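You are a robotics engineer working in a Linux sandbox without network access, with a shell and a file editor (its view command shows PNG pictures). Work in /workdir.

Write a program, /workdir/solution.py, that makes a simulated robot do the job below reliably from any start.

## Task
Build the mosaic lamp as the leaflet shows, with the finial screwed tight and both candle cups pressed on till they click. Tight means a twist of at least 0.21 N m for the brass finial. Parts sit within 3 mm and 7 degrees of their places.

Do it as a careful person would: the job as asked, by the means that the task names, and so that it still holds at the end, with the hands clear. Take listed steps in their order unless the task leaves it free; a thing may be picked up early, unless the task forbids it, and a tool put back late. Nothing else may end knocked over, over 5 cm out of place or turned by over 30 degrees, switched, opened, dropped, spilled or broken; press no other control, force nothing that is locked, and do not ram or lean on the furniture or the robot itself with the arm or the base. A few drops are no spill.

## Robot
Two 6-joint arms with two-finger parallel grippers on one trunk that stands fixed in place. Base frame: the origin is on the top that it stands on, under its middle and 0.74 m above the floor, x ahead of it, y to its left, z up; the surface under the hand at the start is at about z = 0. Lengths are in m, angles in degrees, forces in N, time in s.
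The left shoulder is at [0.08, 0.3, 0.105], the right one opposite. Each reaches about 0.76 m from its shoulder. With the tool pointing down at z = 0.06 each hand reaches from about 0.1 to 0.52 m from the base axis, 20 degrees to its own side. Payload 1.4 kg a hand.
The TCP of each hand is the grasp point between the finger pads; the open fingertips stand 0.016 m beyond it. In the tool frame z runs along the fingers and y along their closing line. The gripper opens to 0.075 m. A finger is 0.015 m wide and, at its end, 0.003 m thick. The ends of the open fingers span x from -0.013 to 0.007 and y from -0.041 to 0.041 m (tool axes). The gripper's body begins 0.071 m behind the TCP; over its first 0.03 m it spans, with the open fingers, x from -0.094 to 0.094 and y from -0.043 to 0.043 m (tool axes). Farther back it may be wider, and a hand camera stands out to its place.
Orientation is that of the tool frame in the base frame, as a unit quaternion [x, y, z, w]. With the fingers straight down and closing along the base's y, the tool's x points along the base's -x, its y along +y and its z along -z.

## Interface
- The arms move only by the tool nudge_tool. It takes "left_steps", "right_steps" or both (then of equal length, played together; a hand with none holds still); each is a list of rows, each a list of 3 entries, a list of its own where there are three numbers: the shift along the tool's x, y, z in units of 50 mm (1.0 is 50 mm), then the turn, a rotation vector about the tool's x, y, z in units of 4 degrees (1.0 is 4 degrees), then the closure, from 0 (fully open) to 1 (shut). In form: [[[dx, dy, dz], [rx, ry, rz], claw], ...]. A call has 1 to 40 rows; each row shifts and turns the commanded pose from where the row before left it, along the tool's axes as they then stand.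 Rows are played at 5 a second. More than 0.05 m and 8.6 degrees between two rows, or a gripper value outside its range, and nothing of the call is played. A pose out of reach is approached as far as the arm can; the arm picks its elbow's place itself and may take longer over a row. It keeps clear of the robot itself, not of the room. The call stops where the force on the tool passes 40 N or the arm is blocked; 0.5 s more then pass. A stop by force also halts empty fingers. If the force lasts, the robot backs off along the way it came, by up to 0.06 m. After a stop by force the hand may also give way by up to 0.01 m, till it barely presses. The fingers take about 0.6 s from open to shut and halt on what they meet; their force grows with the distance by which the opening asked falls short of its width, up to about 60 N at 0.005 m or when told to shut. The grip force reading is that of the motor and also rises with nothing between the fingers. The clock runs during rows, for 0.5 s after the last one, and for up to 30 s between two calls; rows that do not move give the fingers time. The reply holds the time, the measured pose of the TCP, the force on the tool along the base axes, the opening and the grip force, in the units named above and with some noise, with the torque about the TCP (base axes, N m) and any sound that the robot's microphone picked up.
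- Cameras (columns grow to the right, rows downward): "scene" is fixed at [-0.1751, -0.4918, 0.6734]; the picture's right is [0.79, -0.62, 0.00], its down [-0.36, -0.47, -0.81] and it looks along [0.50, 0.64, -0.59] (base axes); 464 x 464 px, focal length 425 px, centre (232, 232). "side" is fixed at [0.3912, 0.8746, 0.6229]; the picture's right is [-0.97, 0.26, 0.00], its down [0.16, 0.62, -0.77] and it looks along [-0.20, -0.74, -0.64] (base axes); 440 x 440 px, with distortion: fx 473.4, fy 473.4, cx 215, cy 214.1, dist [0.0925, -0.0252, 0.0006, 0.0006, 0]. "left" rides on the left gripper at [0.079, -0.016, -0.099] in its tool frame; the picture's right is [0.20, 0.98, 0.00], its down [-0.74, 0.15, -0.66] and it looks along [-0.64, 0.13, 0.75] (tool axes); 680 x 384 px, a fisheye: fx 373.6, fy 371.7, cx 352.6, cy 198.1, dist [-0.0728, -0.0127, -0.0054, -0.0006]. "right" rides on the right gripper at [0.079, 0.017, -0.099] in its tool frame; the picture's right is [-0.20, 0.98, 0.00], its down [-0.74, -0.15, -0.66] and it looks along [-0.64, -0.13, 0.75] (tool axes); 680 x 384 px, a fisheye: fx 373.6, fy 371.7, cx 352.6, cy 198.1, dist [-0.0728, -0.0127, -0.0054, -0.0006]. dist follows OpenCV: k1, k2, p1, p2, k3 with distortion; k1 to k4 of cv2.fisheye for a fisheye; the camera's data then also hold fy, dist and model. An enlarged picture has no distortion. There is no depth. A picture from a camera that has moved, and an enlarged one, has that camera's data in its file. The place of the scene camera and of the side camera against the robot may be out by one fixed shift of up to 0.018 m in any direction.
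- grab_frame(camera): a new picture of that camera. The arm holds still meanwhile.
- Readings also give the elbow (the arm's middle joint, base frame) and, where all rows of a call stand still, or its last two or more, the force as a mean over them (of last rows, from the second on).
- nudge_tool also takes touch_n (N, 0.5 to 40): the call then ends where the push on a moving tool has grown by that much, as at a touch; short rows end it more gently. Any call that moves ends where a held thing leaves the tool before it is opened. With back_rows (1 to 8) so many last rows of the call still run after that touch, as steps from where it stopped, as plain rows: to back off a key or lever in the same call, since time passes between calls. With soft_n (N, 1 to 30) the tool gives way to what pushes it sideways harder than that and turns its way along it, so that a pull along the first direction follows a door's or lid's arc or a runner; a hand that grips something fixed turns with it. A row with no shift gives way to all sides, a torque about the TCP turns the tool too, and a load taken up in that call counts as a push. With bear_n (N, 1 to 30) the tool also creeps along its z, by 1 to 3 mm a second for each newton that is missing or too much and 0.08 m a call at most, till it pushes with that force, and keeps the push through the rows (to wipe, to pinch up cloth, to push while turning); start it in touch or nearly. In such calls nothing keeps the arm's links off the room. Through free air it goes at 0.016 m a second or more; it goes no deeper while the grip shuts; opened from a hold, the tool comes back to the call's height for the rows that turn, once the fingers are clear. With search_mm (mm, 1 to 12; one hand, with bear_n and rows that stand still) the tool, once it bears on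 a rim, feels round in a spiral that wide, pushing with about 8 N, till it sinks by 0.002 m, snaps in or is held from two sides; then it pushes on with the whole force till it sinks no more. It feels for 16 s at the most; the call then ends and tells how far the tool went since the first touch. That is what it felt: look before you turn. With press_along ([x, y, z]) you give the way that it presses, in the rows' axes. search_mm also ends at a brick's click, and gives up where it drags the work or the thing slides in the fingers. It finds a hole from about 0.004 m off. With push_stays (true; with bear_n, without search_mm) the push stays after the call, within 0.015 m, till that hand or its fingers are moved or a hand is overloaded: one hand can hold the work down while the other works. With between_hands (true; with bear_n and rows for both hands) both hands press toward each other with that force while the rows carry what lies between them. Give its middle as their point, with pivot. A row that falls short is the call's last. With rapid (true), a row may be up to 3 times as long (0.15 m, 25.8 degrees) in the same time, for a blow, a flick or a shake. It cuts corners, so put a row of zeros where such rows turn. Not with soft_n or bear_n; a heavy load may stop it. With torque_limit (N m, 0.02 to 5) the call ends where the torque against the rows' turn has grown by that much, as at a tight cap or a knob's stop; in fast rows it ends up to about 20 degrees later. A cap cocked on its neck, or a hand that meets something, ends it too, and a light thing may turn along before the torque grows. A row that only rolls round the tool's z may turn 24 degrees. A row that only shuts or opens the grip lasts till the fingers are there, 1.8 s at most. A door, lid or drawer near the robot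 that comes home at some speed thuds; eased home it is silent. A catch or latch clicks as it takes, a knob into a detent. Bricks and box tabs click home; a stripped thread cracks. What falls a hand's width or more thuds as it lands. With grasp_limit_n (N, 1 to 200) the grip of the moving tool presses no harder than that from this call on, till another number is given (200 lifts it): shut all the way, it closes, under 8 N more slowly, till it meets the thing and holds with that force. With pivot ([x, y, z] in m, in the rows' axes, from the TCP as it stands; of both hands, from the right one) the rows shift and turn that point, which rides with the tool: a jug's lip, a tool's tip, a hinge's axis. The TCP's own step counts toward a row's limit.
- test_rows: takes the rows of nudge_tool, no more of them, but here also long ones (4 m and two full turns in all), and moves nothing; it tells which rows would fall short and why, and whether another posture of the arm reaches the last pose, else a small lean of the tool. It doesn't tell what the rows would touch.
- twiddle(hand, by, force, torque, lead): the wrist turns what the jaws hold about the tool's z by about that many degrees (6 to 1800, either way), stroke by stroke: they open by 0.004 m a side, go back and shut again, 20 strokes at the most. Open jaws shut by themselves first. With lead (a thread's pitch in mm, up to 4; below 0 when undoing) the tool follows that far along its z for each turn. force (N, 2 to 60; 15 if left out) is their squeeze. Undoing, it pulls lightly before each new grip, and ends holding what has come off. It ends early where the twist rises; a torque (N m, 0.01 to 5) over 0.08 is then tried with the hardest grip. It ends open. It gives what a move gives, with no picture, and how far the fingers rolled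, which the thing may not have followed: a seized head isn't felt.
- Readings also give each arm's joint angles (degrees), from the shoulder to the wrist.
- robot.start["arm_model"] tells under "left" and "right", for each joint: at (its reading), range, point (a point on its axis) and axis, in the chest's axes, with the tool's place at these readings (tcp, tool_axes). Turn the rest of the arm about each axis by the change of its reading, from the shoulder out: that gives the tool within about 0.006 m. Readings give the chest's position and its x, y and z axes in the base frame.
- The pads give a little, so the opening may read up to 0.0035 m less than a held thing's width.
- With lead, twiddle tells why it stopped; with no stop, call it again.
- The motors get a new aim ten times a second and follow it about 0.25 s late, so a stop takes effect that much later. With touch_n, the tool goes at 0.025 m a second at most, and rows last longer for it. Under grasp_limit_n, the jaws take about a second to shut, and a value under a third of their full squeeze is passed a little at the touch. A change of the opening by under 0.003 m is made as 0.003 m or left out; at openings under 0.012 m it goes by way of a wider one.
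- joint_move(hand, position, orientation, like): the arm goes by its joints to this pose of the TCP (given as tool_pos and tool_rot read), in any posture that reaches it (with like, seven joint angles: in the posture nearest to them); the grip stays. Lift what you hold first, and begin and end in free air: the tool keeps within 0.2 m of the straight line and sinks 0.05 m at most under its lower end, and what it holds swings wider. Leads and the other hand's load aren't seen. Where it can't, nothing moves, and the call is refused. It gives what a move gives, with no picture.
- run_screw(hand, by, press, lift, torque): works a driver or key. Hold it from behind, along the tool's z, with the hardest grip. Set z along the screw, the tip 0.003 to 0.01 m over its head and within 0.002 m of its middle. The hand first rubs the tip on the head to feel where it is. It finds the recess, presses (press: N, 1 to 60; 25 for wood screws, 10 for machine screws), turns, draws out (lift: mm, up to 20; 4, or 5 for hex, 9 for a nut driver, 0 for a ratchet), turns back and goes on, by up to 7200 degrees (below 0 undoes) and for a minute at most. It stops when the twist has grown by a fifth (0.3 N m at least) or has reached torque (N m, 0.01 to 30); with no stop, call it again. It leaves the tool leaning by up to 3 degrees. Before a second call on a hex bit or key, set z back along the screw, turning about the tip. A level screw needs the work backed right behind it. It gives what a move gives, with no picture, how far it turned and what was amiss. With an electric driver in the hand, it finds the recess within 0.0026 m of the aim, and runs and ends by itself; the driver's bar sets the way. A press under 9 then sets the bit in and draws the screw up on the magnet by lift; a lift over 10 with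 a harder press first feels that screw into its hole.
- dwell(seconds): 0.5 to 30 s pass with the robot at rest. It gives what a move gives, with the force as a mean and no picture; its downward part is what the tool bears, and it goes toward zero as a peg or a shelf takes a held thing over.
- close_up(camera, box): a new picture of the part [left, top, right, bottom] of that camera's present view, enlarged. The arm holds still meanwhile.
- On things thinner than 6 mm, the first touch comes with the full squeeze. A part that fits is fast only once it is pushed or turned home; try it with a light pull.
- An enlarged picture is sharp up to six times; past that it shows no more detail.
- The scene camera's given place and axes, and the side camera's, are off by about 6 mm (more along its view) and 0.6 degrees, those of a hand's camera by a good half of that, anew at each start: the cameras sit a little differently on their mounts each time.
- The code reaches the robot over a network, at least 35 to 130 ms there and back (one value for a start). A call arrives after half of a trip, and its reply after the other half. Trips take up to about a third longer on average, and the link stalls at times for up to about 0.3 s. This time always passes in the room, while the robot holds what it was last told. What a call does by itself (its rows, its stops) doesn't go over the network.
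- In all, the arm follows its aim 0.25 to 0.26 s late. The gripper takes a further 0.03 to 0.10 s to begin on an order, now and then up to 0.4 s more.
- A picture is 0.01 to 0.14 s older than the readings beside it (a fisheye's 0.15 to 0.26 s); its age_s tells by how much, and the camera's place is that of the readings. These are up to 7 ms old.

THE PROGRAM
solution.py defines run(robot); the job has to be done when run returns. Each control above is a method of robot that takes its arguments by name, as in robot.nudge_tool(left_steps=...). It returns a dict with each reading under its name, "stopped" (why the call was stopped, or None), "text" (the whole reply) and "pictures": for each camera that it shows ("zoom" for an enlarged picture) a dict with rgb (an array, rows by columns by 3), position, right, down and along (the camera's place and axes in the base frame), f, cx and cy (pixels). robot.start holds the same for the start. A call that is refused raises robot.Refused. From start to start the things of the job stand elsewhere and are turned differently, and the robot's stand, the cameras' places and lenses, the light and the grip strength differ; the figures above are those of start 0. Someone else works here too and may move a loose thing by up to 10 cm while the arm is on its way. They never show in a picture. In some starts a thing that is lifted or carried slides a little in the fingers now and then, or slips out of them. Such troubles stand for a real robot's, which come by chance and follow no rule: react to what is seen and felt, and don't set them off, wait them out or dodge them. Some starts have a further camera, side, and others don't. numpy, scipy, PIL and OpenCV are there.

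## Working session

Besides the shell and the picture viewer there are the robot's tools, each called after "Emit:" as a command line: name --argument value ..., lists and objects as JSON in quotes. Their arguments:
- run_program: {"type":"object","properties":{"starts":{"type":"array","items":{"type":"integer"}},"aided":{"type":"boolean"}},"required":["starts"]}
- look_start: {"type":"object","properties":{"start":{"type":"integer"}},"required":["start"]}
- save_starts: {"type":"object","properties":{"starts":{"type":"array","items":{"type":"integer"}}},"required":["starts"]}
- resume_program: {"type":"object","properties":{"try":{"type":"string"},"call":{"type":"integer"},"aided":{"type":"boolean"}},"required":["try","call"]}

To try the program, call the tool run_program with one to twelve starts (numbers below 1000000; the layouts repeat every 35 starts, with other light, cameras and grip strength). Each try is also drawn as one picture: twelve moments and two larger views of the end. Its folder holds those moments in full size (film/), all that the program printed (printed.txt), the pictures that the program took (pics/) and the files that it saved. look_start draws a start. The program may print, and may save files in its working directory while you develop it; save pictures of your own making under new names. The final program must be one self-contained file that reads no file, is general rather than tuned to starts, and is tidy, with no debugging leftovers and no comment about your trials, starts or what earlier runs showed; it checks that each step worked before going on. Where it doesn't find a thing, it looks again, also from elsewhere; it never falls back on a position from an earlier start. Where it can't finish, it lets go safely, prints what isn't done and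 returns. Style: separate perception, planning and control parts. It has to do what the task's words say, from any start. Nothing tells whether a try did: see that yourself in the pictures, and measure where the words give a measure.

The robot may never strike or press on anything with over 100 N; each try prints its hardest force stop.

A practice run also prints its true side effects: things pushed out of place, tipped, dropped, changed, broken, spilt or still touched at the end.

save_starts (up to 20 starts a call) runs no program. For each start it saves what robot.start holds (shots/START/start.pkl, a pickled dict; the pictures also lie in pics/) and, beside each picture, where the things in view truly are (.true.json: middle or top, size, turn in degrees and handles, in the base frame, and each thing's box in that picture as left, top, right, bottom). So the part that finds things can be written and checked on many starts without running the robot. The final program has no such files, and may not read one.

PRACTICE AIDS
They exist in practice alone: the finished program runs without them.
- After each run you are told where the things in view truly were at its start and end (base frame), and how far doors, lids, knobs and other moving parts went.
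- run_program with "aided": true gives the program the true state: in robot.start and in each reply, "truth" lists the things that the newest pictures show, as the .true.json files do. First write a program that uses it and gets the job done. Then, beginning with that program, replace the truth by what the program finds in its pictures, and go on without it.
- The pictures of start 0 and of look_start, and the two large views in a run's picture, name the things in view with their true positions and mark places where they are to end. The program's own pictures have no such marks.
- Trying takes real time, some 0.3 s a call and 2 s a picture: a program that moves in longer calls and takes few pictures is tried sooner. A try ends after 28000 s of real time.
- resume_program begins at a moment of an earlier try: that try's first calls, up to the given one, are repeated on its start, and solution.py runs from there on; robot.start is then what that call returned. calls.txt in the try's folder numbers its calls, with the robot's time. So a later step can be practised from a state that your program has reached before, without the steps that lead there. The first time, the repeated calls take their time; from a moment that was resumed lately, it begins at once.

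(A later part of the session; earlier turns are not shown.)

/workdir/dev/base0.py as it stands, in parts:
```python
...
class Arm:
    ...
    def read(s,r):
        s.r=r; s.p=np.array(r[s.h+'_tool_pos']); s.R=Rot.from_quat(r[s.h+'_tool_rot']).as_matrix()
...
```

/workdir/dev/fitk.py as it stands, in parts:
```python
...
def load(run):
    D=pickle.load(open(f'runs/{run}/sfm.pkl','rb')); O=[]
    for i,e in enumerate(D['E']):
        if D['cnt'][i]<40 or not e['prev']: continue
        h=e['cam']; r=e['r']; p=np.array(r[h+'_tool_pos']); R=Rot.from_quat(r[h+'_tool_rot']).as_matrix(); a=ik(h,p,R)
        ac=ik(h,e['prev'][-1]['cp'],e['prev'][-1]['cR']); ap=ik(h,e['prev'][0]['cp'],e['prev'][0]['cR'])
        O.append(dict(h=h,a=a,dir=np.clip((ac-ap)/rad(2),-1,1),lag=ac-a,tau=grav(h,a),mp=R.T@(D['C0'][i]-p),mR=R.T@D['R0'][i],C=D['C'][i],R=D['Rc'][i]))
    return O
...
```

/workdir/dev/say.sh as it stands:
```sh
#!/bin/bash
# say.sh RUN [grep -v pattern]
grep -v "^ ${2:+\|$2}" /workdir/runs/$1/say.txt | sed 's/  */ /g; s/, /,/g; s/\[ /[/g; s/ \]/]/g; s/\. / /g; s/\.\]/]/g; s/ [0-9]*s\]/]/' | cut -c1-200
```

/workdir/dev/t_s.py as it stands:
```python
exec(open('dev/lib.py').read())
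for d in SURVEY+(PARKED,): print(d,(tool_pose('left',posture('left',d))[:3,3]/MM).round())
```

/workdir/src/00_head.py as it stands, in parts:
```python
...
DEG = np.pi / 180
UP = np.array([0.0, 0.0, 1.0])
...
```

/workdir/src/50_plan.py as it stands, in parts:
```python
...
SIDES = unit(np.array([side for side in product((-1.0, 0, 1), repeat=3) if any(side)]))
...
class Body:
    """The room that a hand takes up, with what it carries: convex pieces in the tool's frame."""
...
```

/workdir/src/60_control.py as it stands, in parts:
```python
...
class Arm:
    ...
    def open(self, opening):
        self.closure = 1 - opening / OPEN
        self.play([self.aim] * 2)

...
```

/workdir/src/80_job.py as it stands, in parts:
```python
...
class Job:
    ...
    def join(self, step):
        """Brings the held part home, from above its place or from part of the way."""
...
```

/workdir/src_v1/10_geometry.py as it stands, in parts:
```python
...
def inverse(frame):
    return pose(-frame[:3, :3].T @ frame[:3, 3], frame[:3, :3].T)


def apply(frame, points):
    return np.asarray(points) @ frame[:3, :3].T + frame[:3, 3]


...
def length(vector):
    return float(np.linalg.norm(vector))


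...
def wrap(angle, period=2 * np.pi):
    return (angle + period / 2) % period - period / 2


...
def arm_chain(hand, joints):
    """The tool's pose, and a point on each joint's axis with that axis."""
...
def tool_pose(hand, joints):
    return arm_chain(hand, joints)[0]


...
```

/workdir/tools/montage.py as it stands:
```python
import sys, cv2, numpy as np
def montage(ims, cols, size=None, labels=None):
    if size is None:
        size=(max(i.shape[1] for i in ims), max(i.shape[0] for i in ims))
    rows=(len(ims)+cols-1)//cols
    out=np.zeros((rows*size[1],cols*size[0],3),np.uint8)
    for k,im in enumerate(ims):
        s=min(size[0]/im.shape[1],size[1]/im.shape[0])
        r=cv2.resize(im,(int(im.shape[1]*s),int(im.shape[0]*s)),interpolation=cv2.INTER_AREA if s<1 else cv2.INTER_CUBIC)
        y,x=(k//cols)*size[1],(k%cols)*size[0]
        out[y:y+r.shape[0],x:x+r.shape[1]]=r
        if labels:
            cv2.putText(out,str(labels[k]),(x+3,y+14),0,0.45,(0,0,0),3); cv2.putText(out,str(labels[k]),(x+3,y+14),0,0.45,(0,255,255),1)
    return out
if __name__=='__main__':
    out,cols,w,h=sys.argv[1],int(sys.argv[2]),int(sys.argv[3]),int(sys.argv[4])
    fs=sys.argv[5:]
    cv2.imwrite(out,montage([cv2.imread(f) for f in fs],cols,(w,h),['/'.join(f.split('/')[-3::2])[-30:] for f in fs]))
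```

Emit:
run_program --starts '[11]' --aided true

```text
start 11: the program ran to its end; ended at 36 s after 901 calls; force stops 0; side effects: none; picture: runs/014_start11/film.png
truly, at the start (base frame, m): brass bell middle [0.335, 0.27, 0.02], turned -90.0 degrees; blue eye bead middle [0.185, 0.19, 0.021], turned -90.0 degrees; brass collar middle [0.335, 0.11, 0.01], turned -90.0 degrees; two-armed bracket middle [0.26, 0.195, 0.016], turned -90.0 degrees; red bead middle [0.185, 0.275, 0.016], turned -90.0 degrees; votive candle middle [0.25, -0.311, 0.02], turned -164.0 degrees; mosaic shade middle [0.349, -0.284, 0.039], turned -90.0 degrees; votive candle middle [0.282, -0.37, 0.02], turned -156.0 degrees; mosaic shade middle [0.348, -0.394, 0.039], turned -90.0 degrees; brass finial middle [0.185, 0.11, 0.024], turned 90.0 degrees; candle cup middle [0.187, -0.284, 0.018], turned 90.0 degrees; candle cup middle [0.186, -0.394, 0.018], turned 90.0 degrees; yellow t-shirt middle [0.335, 0.434, 0.035], its own corners (two of the hem, then the upper outer ends) [[0.356, 0.344, 0.014], [0.369, 0.429, 0.002], [0.407, 0.504, 0.001], [0.245, 0.395, 0.004]], the middle of its top edge [0.294, 0.52, 0.004], 22% lying open; green shade tray middle [0.269, -0.339, 0.007], turned -90.0 degrees; green stem tray middle [0.26, 0.195, 0.007], turned -90.0 degrees; lamp leaflet middle [0.537, -0.103, 0.133], turned -93.0 degrees
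truly, at the end (base frame, m): brass bell middle [0.335, 0.27, 0.02], turned -90.0 degrees; blue eye bead middle [0.185, 0.19, 0.021], turned -90.0 degrees; brass collar middle [0.335, 0.11, 0.01], turned -90.0 degrees; two-armed bracket middle [0.26, 0.195, 0.016], turned -90.0 degrees; red bead middle [0.185, 0.275, 0.016], turned -90.0 degrees; votive candle middle [0.25, -0.311, 0.02], turned -164.0 degrees; mosaic shade middle [0.349, -0.284, 0.039], turned -90.0 degrees; votive candle middle [0.282, -0.37, 0.02], turned -156.0 degrees; mosaic shade middle [0.348, -0.394, 0.039], turned -90.0 degrees; brass finial middle [0.185, 0.11, 0.024], turned 90.0 degrees; candle cup middle [0.187, -0.284, 0.018], turned 90.0 degrees; candle cup middle [0.186, -0.394, 0.018], turned 90.0 degrees; yellow t-shirt middle [0.335, 0.434, 0.035], its own corners (two of the hem, then the upper outer ends) [[0.356, 0.344, 0.014], [0.369, 0.429, 0.002], [0.407, 0.504, 0.001], [0.245, 0.395, 0.004]], the middle of its top edge [0.294, 0.52, 0.004], 22% lying open; green shade tray middle [0.269, -0.339, 0.007], turned -90.0 degrees; green stem tray middle [0.26, 0.195, 0.007], turned -90.0 degrees; lamp leaflet middle [0.537, -0.103, 0.133], turned -93.0 degrees
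[1 1s] every row is in reach | real 212 s
```

```bash
cd /workdir && cat > dev/t_probe.py <<'E'
exec(open('dev/lib.py').read())
import collections,re
P=pickle.load(open('runs/014_start11/probe.pkl','rb'))
print(collections.Counter(re.sub(r'[-\d.]+','N',p[4])[:200] for p in P).most_common(12))
bad=np.array(['body' in p[4] for p in P]); ok=np.array(['every row' in p[4] for p in P])
body=Body(.07)
import matplotlib
E
python3 dev/t_probe.py 2>&1 | cut -c1-2500
```

```text
[('every row is in reach', 581), ("right hand would fall short: row N (row N: the arm would meet the robot's body; short by N m and N degrees; no clear posture reaches the last pose from here; it does with the tool turned by [N, N, N] ", 184), ("right hand would fall short: row N (row N: the arm would meet the robot's body; short by N m and N degrees; no clear posture reaches the last pose from here)", 124), ("right hand would fall short: row N, N (row N: the arm would meet the robot's body; short by N m and N degrees; no clear posture reaches the last pose from here)", 10), ("right hand would fall short: row N (row N: the arm would meet the robot's body; short by N m and N degrees; another posture of the arm reaches the last pose)", 1)]
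Traceback (most recent call last):
  File "/workdir/dev/t_probe.py", line 7, in <module>
    import matplotlib
ModuleNotFoundError: No module named 'matplotlib'
```

```bash
cd /workdir && cat > dev/t_probe.py <<'E'
exec(open('dev/lib.py').read())
P=pickle.load(open('runs/014_start11/probe.pkl','rb'))
bad=np.array(['body' in p[4] for p in P]); Q=np.array([p[3] for p in P]); T=[tool_pose('right',q) for q in Q]
body=Body(.07)
ring=np.array([(np.cos(a),np.sin(a),0) for a in np.arange(0,360,20)*DEG])
def sep(d):
    o=np.argsort(d); b=bad[o]; err=np.cumsum(~b)+(b.sum()-np.cumsum(b)); k=err.argmin(); return err[k], d[o][k], d[bad].max(), (d[~bad]<d[bad].max()).sum()
res=[]
for cx in (.04,.06,.08):
  for r in (.04,.06):
    for h in (.08,.105,.13,.16,.2):
        pts=np.vstack([np.array([cx,-.3,0])+r*ring+UP*z for z in np.linspace(0,h,8)])
        d=np.array([min(((apply(inverse(t),pts)@SIDES.T)[:,None]-body.bounds).max(2).min(0)) for t in T])
        res.append((sep(d),cx,r,h))
for r in sorted(res)[:8]: print(r)
pts=np.vstack([np.array([.06,-.3,0])+.06*ring+UP*z for z in np.arange(0,.16,.025)])
d=np.array([min(((apply(inverse(t),pts)@SIDES.T)[:,None]-body.bounds).max(2).min(0)) for t in T]); print('now',sep(d))
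for i in np.argsort(-d*bad)[:15]: print(P[i][0]*1e3,round(P[i][1]/DEG),round(P[i][2]/DEG),Q[i]/DEG,round(d[i]*1e3),P[i][4][75:130])
E
python3 dev/t_probe.py 2>&1 | cut -c1-250
```

```text
((np.int64(69), np.float64(0.01885749990112101), np.float64(0.07353760729767789), np.int64(410)), 0.06, 0.04, 0.13)
((np.int64(70), np.float64(0.015506144554686171), np.float64(0.056857987787927944), np.int64(326)), 0.04, 0.06, 0.13)
((np.int64(70), np.float64(0.03609413577067052), np.float64(0.07685738370954986), np.int64(307)), 0.04, 0.04, 0.105)
((np.int64(71), np.float64(0.03300486134001898), np.float64(0.07685738370954986), np.int64(347)), 0.04, 0.04, 0.13)
((np.int64(79), np.float64(0.02203789363349207), np.float64(0.07353760729767789), np.int64(382)), 0.06, 0.04, 0.105)
((np.int64(80), np.float64(0.02001677135699445), np.float64(0.056857987787927944), np.int64(277)), 0.04, 0.06, 0.105)
((np.int64(82), np.float64(0.0027477269445929167), np.float64(0.053538211376055925), np.int64(396)), 0.06, 0.06, 0.13)
((np.int64(82), np.float64(0.008763415520280607), np.float64(0.056857987787927944), np.int64(359)), 0.04, 0.06, 0.16)
now (np.int64(78), np.float64(-0.00018275711829010555), np.float64(0.053538211376055925), np.int64(414))
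[ 138.74 -128.15    4.  ] -28 170 [101.44  -5.05  51.36 -35.52 -26.01  66.51] 54 ody; short by 0.012 m and 8.0 degrees; another posture 
[ 122.12 -371.37   30.  ] -31 -53 [-51.25   4.4   39.28 -12.61   0.89  -1.47] 28 ody; short by 0.013 m and 3.0 degrees; no clear posture
[ 131.12 -161.31    4.  ] -27 160 [102.46  -6.35  52.6  -30.6  -22.89  54.23] 27 ody; short by 0.009 m and 7.0 degrees; no clear posture
[ 153.03 -283.38   59.  ] -13 21 [ 15.08 -17.1   41.13 -11.06  -1.31   5.68] 25 ody; short by 0.009 m and 1.0 degrees; no clear posture
[ 145.74 -334.76   59.  ] 1 -22 [-21.91 -32.1   45.96 -14.92   0.01   0.36] 22 ody; short by 0.021 m and 2.0 degrees; no clear posture
[ 122.42 -370.5    30.  ] -2 -49 [-48.76 -28.25  51.26 -21.19   0.02  -0.55] 16 ody; short by 0.039 m and 6.0 degrees; no clear posture
[ 140.81 -300.45   30.  ] -19 7 [  3.67 -11.46  46.65 -15.88  -1.09   3.12] 15 ody; short by 0.028 m and 2.0 degrees; no clear posture
[ 135.36 -176.15    4.  ] 7 159 [ 67.61 -27.41  55.45 -27.89   6.98  91.28] 14 ody; short by 0.01 m and 5.0 degrees; no clear posture 
[ 143.23 -268.91   30.  ] 5 21 [ 20.52 -37.06  54.02 -21.58   0.01   0.11] 14 ody; short by 0.05 m and 4.0 degrees; no clear posture 
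[ 133.17 -359.03   30.  ] -17 -67 [-52.8  -12.74  46.28 -17.4    4.11 -13.92] 12 ody; short by 0.014 m and 4.0 degrees; no clear posture
[ 160.03 -323.65   30.  ] -11 11 [ -3.13 -16.64  46.77 -19.61  -2.65  13.96] 11 ody; short by 0.018 m and 1.0 degrees; no clear posture
[ 141.11 -189.57   59.  ] 10 68 [ 55.08 -30.24  44.19 -23.21   2.13  12.86] 11 ody; short by 0.007 m and 2.0 degrees; no clear posture
[ 124.07 -406.1    30.  ] -22 21 [-23.01 -12.33  48.27 -19.48 -15.18  41.57] 11 ody; short by 0.005 m and 0.0 degrees; no clear posture
[ 141.62 -275.93   59.  ] -16 33 [ 25.   -16.93  42.05  -9.64  -2.24   8.03] 10 ody; short by 0.014 m and 2.0 degrees; no clear posture
[ 123.8  -416.36    4.  ] -10 -142 [-87.64 -18.98  54.22 -29.19   8.38 -53.98] 9 ody; short by 0.016 m and 8.0 degrees; no clear posture
```

```bash
cd /workdir && cat > dev/t_probe.py <<'E'
exec(open('dev/lib.py').read())
P=pickle.load(open('runs/014_start11/probe.pkl','rb'))
P=[p for p in P if abs(p[3][0])<85*DEG]
bad=np.array(['body' in p[4] for p in P]); Q=np.array([p[3] for p in P]); C=[arm_chain('right',q) for q in Q]
body=Body(.07); print(len(P),bad.sum())
def D(t,pts): return ((apply(inverse(t),pts)@SIDES.T)[:,None]-body.bounds).max(2).min(0)
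F=[]
for t,p,a in C:
    f=[]
    for pts in (np.linspace(p[0]*[1,1,0],p[0]-UP*.04,6), p[1]+np.outer([-.03,0,.03],a[1]), np.linspace(p[1],p[2],12)[2:8]):
        d=D(t,pts); f+= [d[:4].min(), d[4:10].min(),*d[10:15]]
    F.append(f)
F=np.array(F); names=[f'{a}-{b}' for a in('post','sh','up') for b in('tips','fing','plate','box','wrist','brk','cam')]
thr=np.percentile(F[~bad],.4,axis=0)
for n,t,c in zip(names,thr,(F<thr)[bad].sum(0)): print(n,round(t*1e3),c)
m=(F-thr).min(1); print('missed',(m[bad]>0).sum(),np.sort(m[bad])[::-1][:30]*1e3)
for mg in (0,.003,.006,.01): print(mg,(m[bad]>mg).sum(),(m[~bad]<mg).sum())
from scipy.spatial import cKDTree
# wrist point to shoulder
for name,loc in (('tcp',(0,0,0)),('mid',(-.044,0,-.085)),('wr',(-.044,0,-.16)),('cam',(.085,0,-.11))):
    d=np.array([length(apply(t,loc)-p[1]) for t,p,a in C]); o=np.argsort(d); b=bad[o]; err=np.cumsum(~b)+(b.sum()-np.cumsum(b)); k=err.argmin(); print(name,err[k],d[o][k],d[bad].max(),d[~bad].min())
E
python3 dev/t_probe.py 2>&1 | cut -c1-250
```

```text
860 287
post-tips 62 110
post-fing 69 187
post-plate 63 132
post-box 74 76
post-wrist 102 73
post-brk 76 24
post-cam 53 21
sh-tips 42 60
sh-fing 36 151
sh-plate 30 134
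sh-box 50 133
sh-wrist 62 76
sh-brk 33 26
sh-cam 14 14
up-tips 79 33
up-fing 60 82
up-plate 50 102
up-box 72 155
up-wrist 84 128
up-brk 44 56
up-cam 16 33
missed 44 [18.74 16.82 16.61 13.54 13.47 12.52 12.21 11.64 11.53 11.02  9.28  8.25  6.54  6.06  5.92  5.38  4.79  4.44  4.11  3.74  3.7   3.64  3.2   2.88  2.69  2.54  2.52  2.42  1.94  1.92]
0 44 19
0.003 23 31
0.006 14 44
0.01 10 75
tcp 158 0.11861173417513489 0.18928163608506182 0.06438210752146807
mid 83 0.1276158138416372 0.18128976138945166 0.09806538348213958
wr 111 0.16635241644759466 0.2090320992267901 0.1047207014640025
cam 247 0.08990765264706801 0.22592892060695866 0.04709072859352611
```

```bash
cd /workdir && cat > dev/t_probe2.py <<'E'
exec(open('dev/lib.py').read())
P=pickle.load(open('runs/014_start11/probe.pkl','rb'))
rows=[]
for p,t,h,q,tx in P:
    r=np.hypot(p[0]-.06,p[1]+.3); b=np.arctan2(p[1]+.3,p[0]-.06)
    if .088<r<.125: rows.append((round(abs(wrap(h-b))/DEG/15)*15,round(t/DEG),round(r*1e3),round(p[2]*1e3),'body' not in tx))
for hh in range(0,181,15):
    print(hh,' '.join(f"{'+' if ok else 'x'}{t}/{r}/{z}" for h,t,r,z,ok in sorted(rows) if h==hh))
E
python3 dev/t_probe2.py 2>&1 | cut -c1-1250
```

```text
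0 +-32/95/4 x-31/95/30 +-26/95/59 x-25/89/4 x-19/95/4 x-8/105/4 x-2/94/30 x1/93/59 x4/107/4 x5/89/30
15 +-32/125/4 +-29/122/4 +-27/124/30 x-24/96/4 x-24/98/4 +-24/111/4 x-20/90/4 +-20/119/4 x-19/94/4 x-16/110/4 x-13/95/59 x-7/98/4 x-2/96/4 +-2/121/30 x1/103/4 x13/109/59 x15/124/30 x16/106/59 x29/98/4
30 +-35/100/30 +-35/100/59 +-35/117/59 +-33/109/30 +-30/113/30 +-28/121/4 +-26/108/59 +-21/120/30 +-18/125/30 +-17/90/30 x-17/94/30 x-11/103/30 x-10/89/4 +-8/105/59 +1/119/59 +2/123/59 +4/104/59 +9/92/59 x9/110/30 +13/121/59 +14/116/59 x16/115/4 x19/92/30 x19/115/59 x20/94/4 x24/117/4 x26/119/59 x27/100/59
45 +-29/98/30 +-28/90/59 +-18/113/59 +-17/107/30 +-16/124/59 x-13/110/4 x-11/89/59 +-5/115/30 +-1/119/4 x1/99/30 +1/122/4 x3/103/4 x3/106/4 +3/109/59 +4/122/59 +5/120/30 +5/124/59 x6/98/30 x8/90/30 +13/110/4 x15/110/4 x18/105/4 x18/110/30 x21/123/30 x28/100/4 x30/122/30
60 +-34/115/59 +-26/104/59 +-19/111/59 +-19/120/59 +-14/114/59 x-13/95/4 x-8/97/30 x-7/100/30 x-7/119/4 +-4/123/59 x4/98/4 +5/122/59 x9/120/30 x10/114/59 x12/113/59 +12/119/59 x16/119/30 x27/120/59 x29/111/4
75 +-38/123/59 x-22/91/4 x-22/124/30 x-15/115/30 x-9/101/59 x-8/107/59 x-5/102/4 x1/91/30 x3/122/30 x6/120/30 x8/108/4 x14/112/4 x16/116/4 x20/90/59 x20/115/30 x21/105/30 x21/105/59 x26/122/4 x29/103/30
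90 x-35/92/59 x-33/101/4 x-30/121/4 x-26/112/4 x-23/120/4 x-22/96/4 x-19/119/4 x-18/89/4 x-15/114/4 x-14/105/59 x-11/122/30 x-8/113/59 x-5/94/4 x-3/96/30 x-3/100/59 x-3/105/59 x-2/103/59 x2/121/4 x10/124/30 x11/117/59 x12/106/30 x13/100/59 +21/120/59 x22/89/30 x25/114/59 x29/97/4
105 x-32/124/4 +-32/124/59 x-26/107/59 +-22/120/59 x-21/94/59 x-16/105/4 x-16/105/4 x-9/122/30 x-6/115/4 x-3/118/4 x-2/93/4 x0/117/59 x2/105/59 x3/106/4 x3/112/59 +5/122/59 x8/117/59 x9/109/4 x9/114/30 x10/116/30 x10/122/30 x13/93/59 x14/102/4 x14/107/30
120 x-36/91/59 x-36/117/59 x-33/117/30 x-25/110/59 x-25/117/59 x-20/108/4 x-18/89/59 x-18/125/4 x-17/91/30 x-14/104/30 x-12/91/30 x-6/109/59 x-6/112/30 x-5/92/30 x-5/108/30 x-1/96/59 x-1/108/59 x1/102/30 x1/120/59 x8/96/59 x11/103/4 x13/99/30
135 x-36/97/30 x-34/113/4 x-34/114/30 x-30/120/4 x-27/90/59 x-22/106/4 x-22/117/30 x-17/119/4 x-14/119/59 x-12/92/4 x-7/93/4 x1/96/4
150 x-34/94/4 x-34/125/4 x-15/93/4 x-13/102/4 x-10/119/59
165 
180 
```

```bash
cd /workdir && for r in 013_start2 013_start14; do dev/say.sh $r | grep -E "==|lowered|felt|above|placed|press|TROUBLE" | cut -c1-90 | awk '{printf "%s ", $0} /==/{print ""}' ; echo; done | sed 's/ \[[0-9]*\] / /g' | cut -c1-700
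```

```text
[77] == step 0 bell real 191 
[96] above [-0.8 -0.3 0.3 -0.2 -0 -0] lowered [-0.5 -1.2 -0.3 0.1 -0.1 -0.2] [-1.3 0.1 1.2] placed 1 [-0.4 -0.7 -0.2 0 0.2 -0] [335,179,30,-160,0] == step 1 blue bead real 267 
[128] above [-0.7 0.2 0.1 0.1 0.2 -0] lowered [0.4 -0.6 -0.3 -0 -0.4 -0.1] [-0.2 -0.4 2] placed 1 [1.1 -0.7 1.8 -0.1 -0.1 -0] [336,180,62,90,0] == step 2 collar real 328 
[158] above [0.8 -0.7 -0.5 0.1 -0.1 0] lowered [-0.1 0 0.3 0 -0.2 -0] [0.7 0.6 -0.1] placed 1 [-0.2 0.8 -0.3 0.2 0.1 -0] [335,180,96,-125,0] == step 3 bracket real 381 
[185] TROUBLE the fingers met something beside the bracket [310,445,3,-90,0] above [-0.1 -0.8 -0.5 -0 0.1 0] lowered [0 0.9 0.2 0.1 -0.3 0.1] [0.1 -0.1 1.1] placed 1 [-0.1 -0.2 -0.3 -0 0.4 -0.2] [335,180,108,92,0] == step 4 red bead real 498 
[242] above [-0.1 -0 0.1 0.1 0.1 0] lowered [-0.2 -0.3 -0.1 0.2 0.2 -0] [0.2 -0.8 1.7] placed 1 [-0.4 -0.6 -0 -0 -0 -0] [335,179,124,172,0] == step 5 finial real 550 
[267] above [-0.2 -0.2 0.4 -0.1 0.1 -0] lowered [-0 0.5 -1.7 0.2 0 -0] [1.4 -1.3 1.8] placed 1 [-0.3 0.4 -0.1 0.6 0.2 -0] [335,180,148,-23,0] == step 6 cup real 1037 
[363] above [0.7 0.3 0.3 0.2 -0.3 -0] lowered [-1.3 0.2 0.3 -0.1 -0.2 -0] [0.6 -0.8 0.9] press 6 [-0.5 -0.1 5.6 0 0.2 -0.1] [1.2 -1.1 2.7] [337,100,126,176,0] press 9 [-0.3 0.4 4 -0.2 0 -0] [-1.7 1.2 5.5] [336,100,125,176,0] press 12 [-0.4 0.2 2.4 -0.2 -0 -0.1] [-0.3 -0.3 11.2] [336,100,123,176,0] press 15 [-1.1 -0 1.1 -0.2 0.1 -0.2] [0.5 -0.2 13.6] [336,100,123,176,0] press 18 [-2.1 0.4 -2.1 0.1 0.6 -0.3] [-0.7 -0.6 13.9] [336,100,120,176,0] press 0 [-0.2 -0.6 0.6 -0.2 -0.3 -0.2] [1.4 -0.7 1.2] [336,100,120,176,0] placed 1 [-1.2 0.8 1 -0.1 -0.1 0] [336,100,120,176,0] == step 7 cup real 1115 
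[392] above [-0.7 -1.1 -0.2 0 -0.1 0] lowered [-1.2 0.7 0.2 0.5 -0.2 0.1] [-0.1 0.5 4] press 6 [-0.4 0.9 6.2 0.3 0.1 -0.1] [0.8 -0.2 4.4] [333,259,125,94,1] press 9 [-0.8 1.2 5 0.3 0.3 -0.1] [-0.6 -0.5 6.7] [333,259,124,94,1] press 12 [-0.8 1.1 3.3 0.2 0.1 -0.2] [0.5 0.1 11.1] [333,260,123,94,1] press 15 [-1.5 0.5 2.2 0.2 0.1 -0.2] [-0.4 0.7 14.7] [333,260,122,94,1] press 18 [-2.6 0.6 -1.2 0.2 0.6 -0.1] [0.7 1.4 16.7] [333,260,120,94,0] press 0 [-0.2 1.5 1 0 -0.2 0.2] [2.8 0.6 3] [333,260,120,94,0] placed 0 [0 0 0 0 0 0] [333,260,120,94,0] placed 1 [-2.5 -0.3 1.5 0.1 -0.3 0] [333,260,120,94,0] == step 8 candle real 1197 
[426] above [-0.6 0.5 0.5 -0.3 -0.1 -0] lowered [0.6 0.2 0.7 -0.3 -0.5 -0.1] [-1.2 1.1 -0.2] placed 1 [0.3 0.2 -0.1 0.2 0.9 0] [336,100,137,-86,0] == step 9 candle real 1247 
[450] above [0 -0.2 0 -0.1 -0 -0] lowered [0.1 -0.1 0 -0.1 -0.2 0] [0.1 -0.7 2.5] placed 1 [-0 -0.3 -0.3 -0.2 0.9 0] [332,259,137,-85,0] == step 10 shade real 1297 
[474] above [0.2 -0 0 0.1 0.2 -0] lowered [-0.2 0 -1.5 -0.2 -0.4 0.2] [1 -0.9 2.3] placed 1 [-0.1 -0.2 -0.7 0 -0.1 -0] [336,100,140,-95,0] == step 11 shade real 1344 
[499] above [-0.6 -0 -0.5 -0.1 -0.1 0] lowered [0 0.2 -1.2 -0 -0.1 -0] [1.6 -0.2 1.3] placed 1 [0.6 -0.7 -0.7 0.1 -0.2 -0] [333,259,140,-45,0] 
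[66] == step 0 bell real 180 
[84] above [0.4 -0.2 -2.8 0.1 0.3 0] lowered [-1 -0.5 -0.2 -0.2 -0.3 0.2] [0.6 1.2 -0.8] placed 1 [-1 0 -0.2 0.1 0.3 0] [284,-70,30,-169,0] == step 1 blue bead real 260 
[117] above [0.9 -0.5 -0.8 -0.2 0 -0] lowered [-0.7 1.3 -0.4 0.1 0.1 0.1] [0.1 -1.5 2.4] placed 1 [1 1 1 0.5 -0.5 -0] [286,-70,62,-136,0] == step 2 collar real 335 
[147] above [0.1 -0.4 -0.1 -0.1 0.1 0] lowered [-0.4 0.5 -1.1 -0.2 0.1 0.1] [-0.5 -0.6 1.4] placed 1 [-0.2 0.3 -0.7 0.2 -0.3 0] [286,-70,96,-103,0] == step 3 bracket real 388 
[167] TROUBLE a pose is out of the right arm's reach [258,196,4,-90,0] lowered [-0.5 -1.4 1.6 0.2 0.1 -0.2] [-1.7 -3.4 0.8] above [-0.5 -0.8 -1.6 0.2 0.2 -0] lowered [-0.8 0.4 -0.7 0.2 -0 -0.1] [0.9 0.7 0.7] placed 1 [-0.3 -0.4 0.2 0.2 -0.1 -0.4] [285,-70,108,-91,0] == step 4 red bead real 497 
[229] above [-1 0.8 -0.9 0 0.1 -0] lowered [0.5 -0.8 0.5 -0.1 -0.2 0.1] [0.7 -1.2 1.4] placed 1 [-0.6 -0.8 0.2 0.2 0.1 -0] [285,-71,124,141,0] == step 5 finial real 557 
[255] above [0 -0.9 -0.2 -0.2 0.1 -0] lowered [-0.7 -0.6 -1.4 0.2 0.1 0.1] [-0.2 0.4 0.9] placed 1 [-0.7 -1 -0.1 -0.1 0.2 0] [285,-70,148,43,0] == step 6 cup real 1074 
[355] lowered [-2.3 0.4 2.9 0.1 0.1 0.1] [-1.3 0 0.2] above [0.3 0.3 0.9 0.2 0.2 0] lowered [0.7 0.8 3.1 0.5 -0.7 -0] [0.2 0.3 4.6] felt [1.8 0.2 4 0.4 -1 0.1] [-0.9 0.4 1.2] felt [1.1 1.2 4.1 0.6 -1 0.1] [-1.5 -0.8 2.3] felt [-1.5 -0.3 1.2 0.1 -0.1 0.1] [-2 -1.4 0.6] lowered [-1.5 -0.3 0.3 0.1 -0.1 0.1] [-2 -1.4 0.6] press 6 [-0.4 -0.1 6.3 -0.2 -0.1 -0] [-0.2 0.4 4] [284,-150,125,-19,1] press 9 [-0.4 -0.9 5 -0.1 -0.2 -0.1] [-0.9 -0.8 7.1] [284,-150,124,-19,1] press 12 [-0.6 -0.7 3.7 -0.3 -0.1 0.1] [1 0.8 10.9] [284,-150,123,-19,1] press 15 [-1.2 -0.4 2.1 -0.2 -0.1 0.1] [0.5 0.2 14.6] [284,-150,122,-19,1] press 18 [-2.1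 -1.9 -1 -0.6 0.4 -0] [-0.1 1 15.8] [283,-150,120,-19,0] press 0 [-0.2 -0
[407] above [0.1 -0.9 -1.4 0 -0 -0] lowered [-0.7 -1.7 1.3 -0.1 0.2 -0.1] [0.1 0.4 2.2] felt [-0.1 -2.1 3.6 -0.1 0.1 -0.6] [-1.2 -1.7 0] press 6 [0.1 -0.4 6.4 -0.2 0.2 -0.2] [1 2.1 4.3] [287,10,125,-119,1] press 9 [0.1 -0.6 4.8 -0.1 0.4 -0.2] [-2.5 -1.6 4.9] [287,10,124,-119,0] press 12 [-0.3 -0.5 4.2 -0 0.3 -0.2] [1.2 0.8 11.1] [287,10,124,-119,0] press 15 [-0.8 -0.6 2.3 -0 0.4 -0.2] [-0.3 -0.1 12.7] [287,10,123,-119,0] press 18 [-1 -1.1 -1.2 -0.4 0.7 -0.2] [-1.5 -0.8 14.9] [287,10,119,-119,0] press 0 [0.4 -0.2 1.3 0.1 0.1 -0.3] [-0.4 -0.1 -1.5] [287,10,120,-119,0] placed 1 [-0.2 -1.7 2.2 0.3 0.1 0] [287,10,120,-119,0] == step 8 candle real 1330 
[437] above [-0.4 0.7 0 -0.1 0.1 -0] lowered [0.9 -0.5 0.6 0.2 -0.3 -0.3] [1.7 1.2 4.1] placed 1 [0.5 0.9 0 0.2 0.1 0] [283,-149,137,-40,0] == step 9 candle real 1375 
[460] above [-0.2 -0.9 -0 -0.2 -0.1 0] lowered [-1 -1 2.3 0.3 -0.4 0] [1.2 0.1 3.5] felt [1.2 -0.2 1.1 0.3 -0.3 -0.1] [-0.5 -0.8 -1.2] lowered [1.2 -0.2 -0.6 0.3 -0.3 -0.1] [-0.5 -0.8 -1.2] placed 1 [-0.1 0.1 -0.7 -0.6 0.3 0] [286,9,137,-30,0] == step 10 shade real 1435 
[484] above [-0.5 -0.8 -0.5 -0.1 -0 0] lowered [-0.3 -0.8 -1.4 0.1 -0.1 -0.1] [0.5 -0.4 0] placed 1 [-0.6 0.1 -0.9 0.1 0 0] [283,-150,140,-10,0] == step 11 shade real 1489 
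[509] above [-0.9 -1.3 0.3 -0.1 0.2 -0] lowered [-0.5 0.4 -1.7 0.1 0.2 -0.1] [0.1 1.5 0.3] placed 1 [-0.7 0.3 -1.3 0.1 -0 -0] [286,10,140,-59,0] 
```

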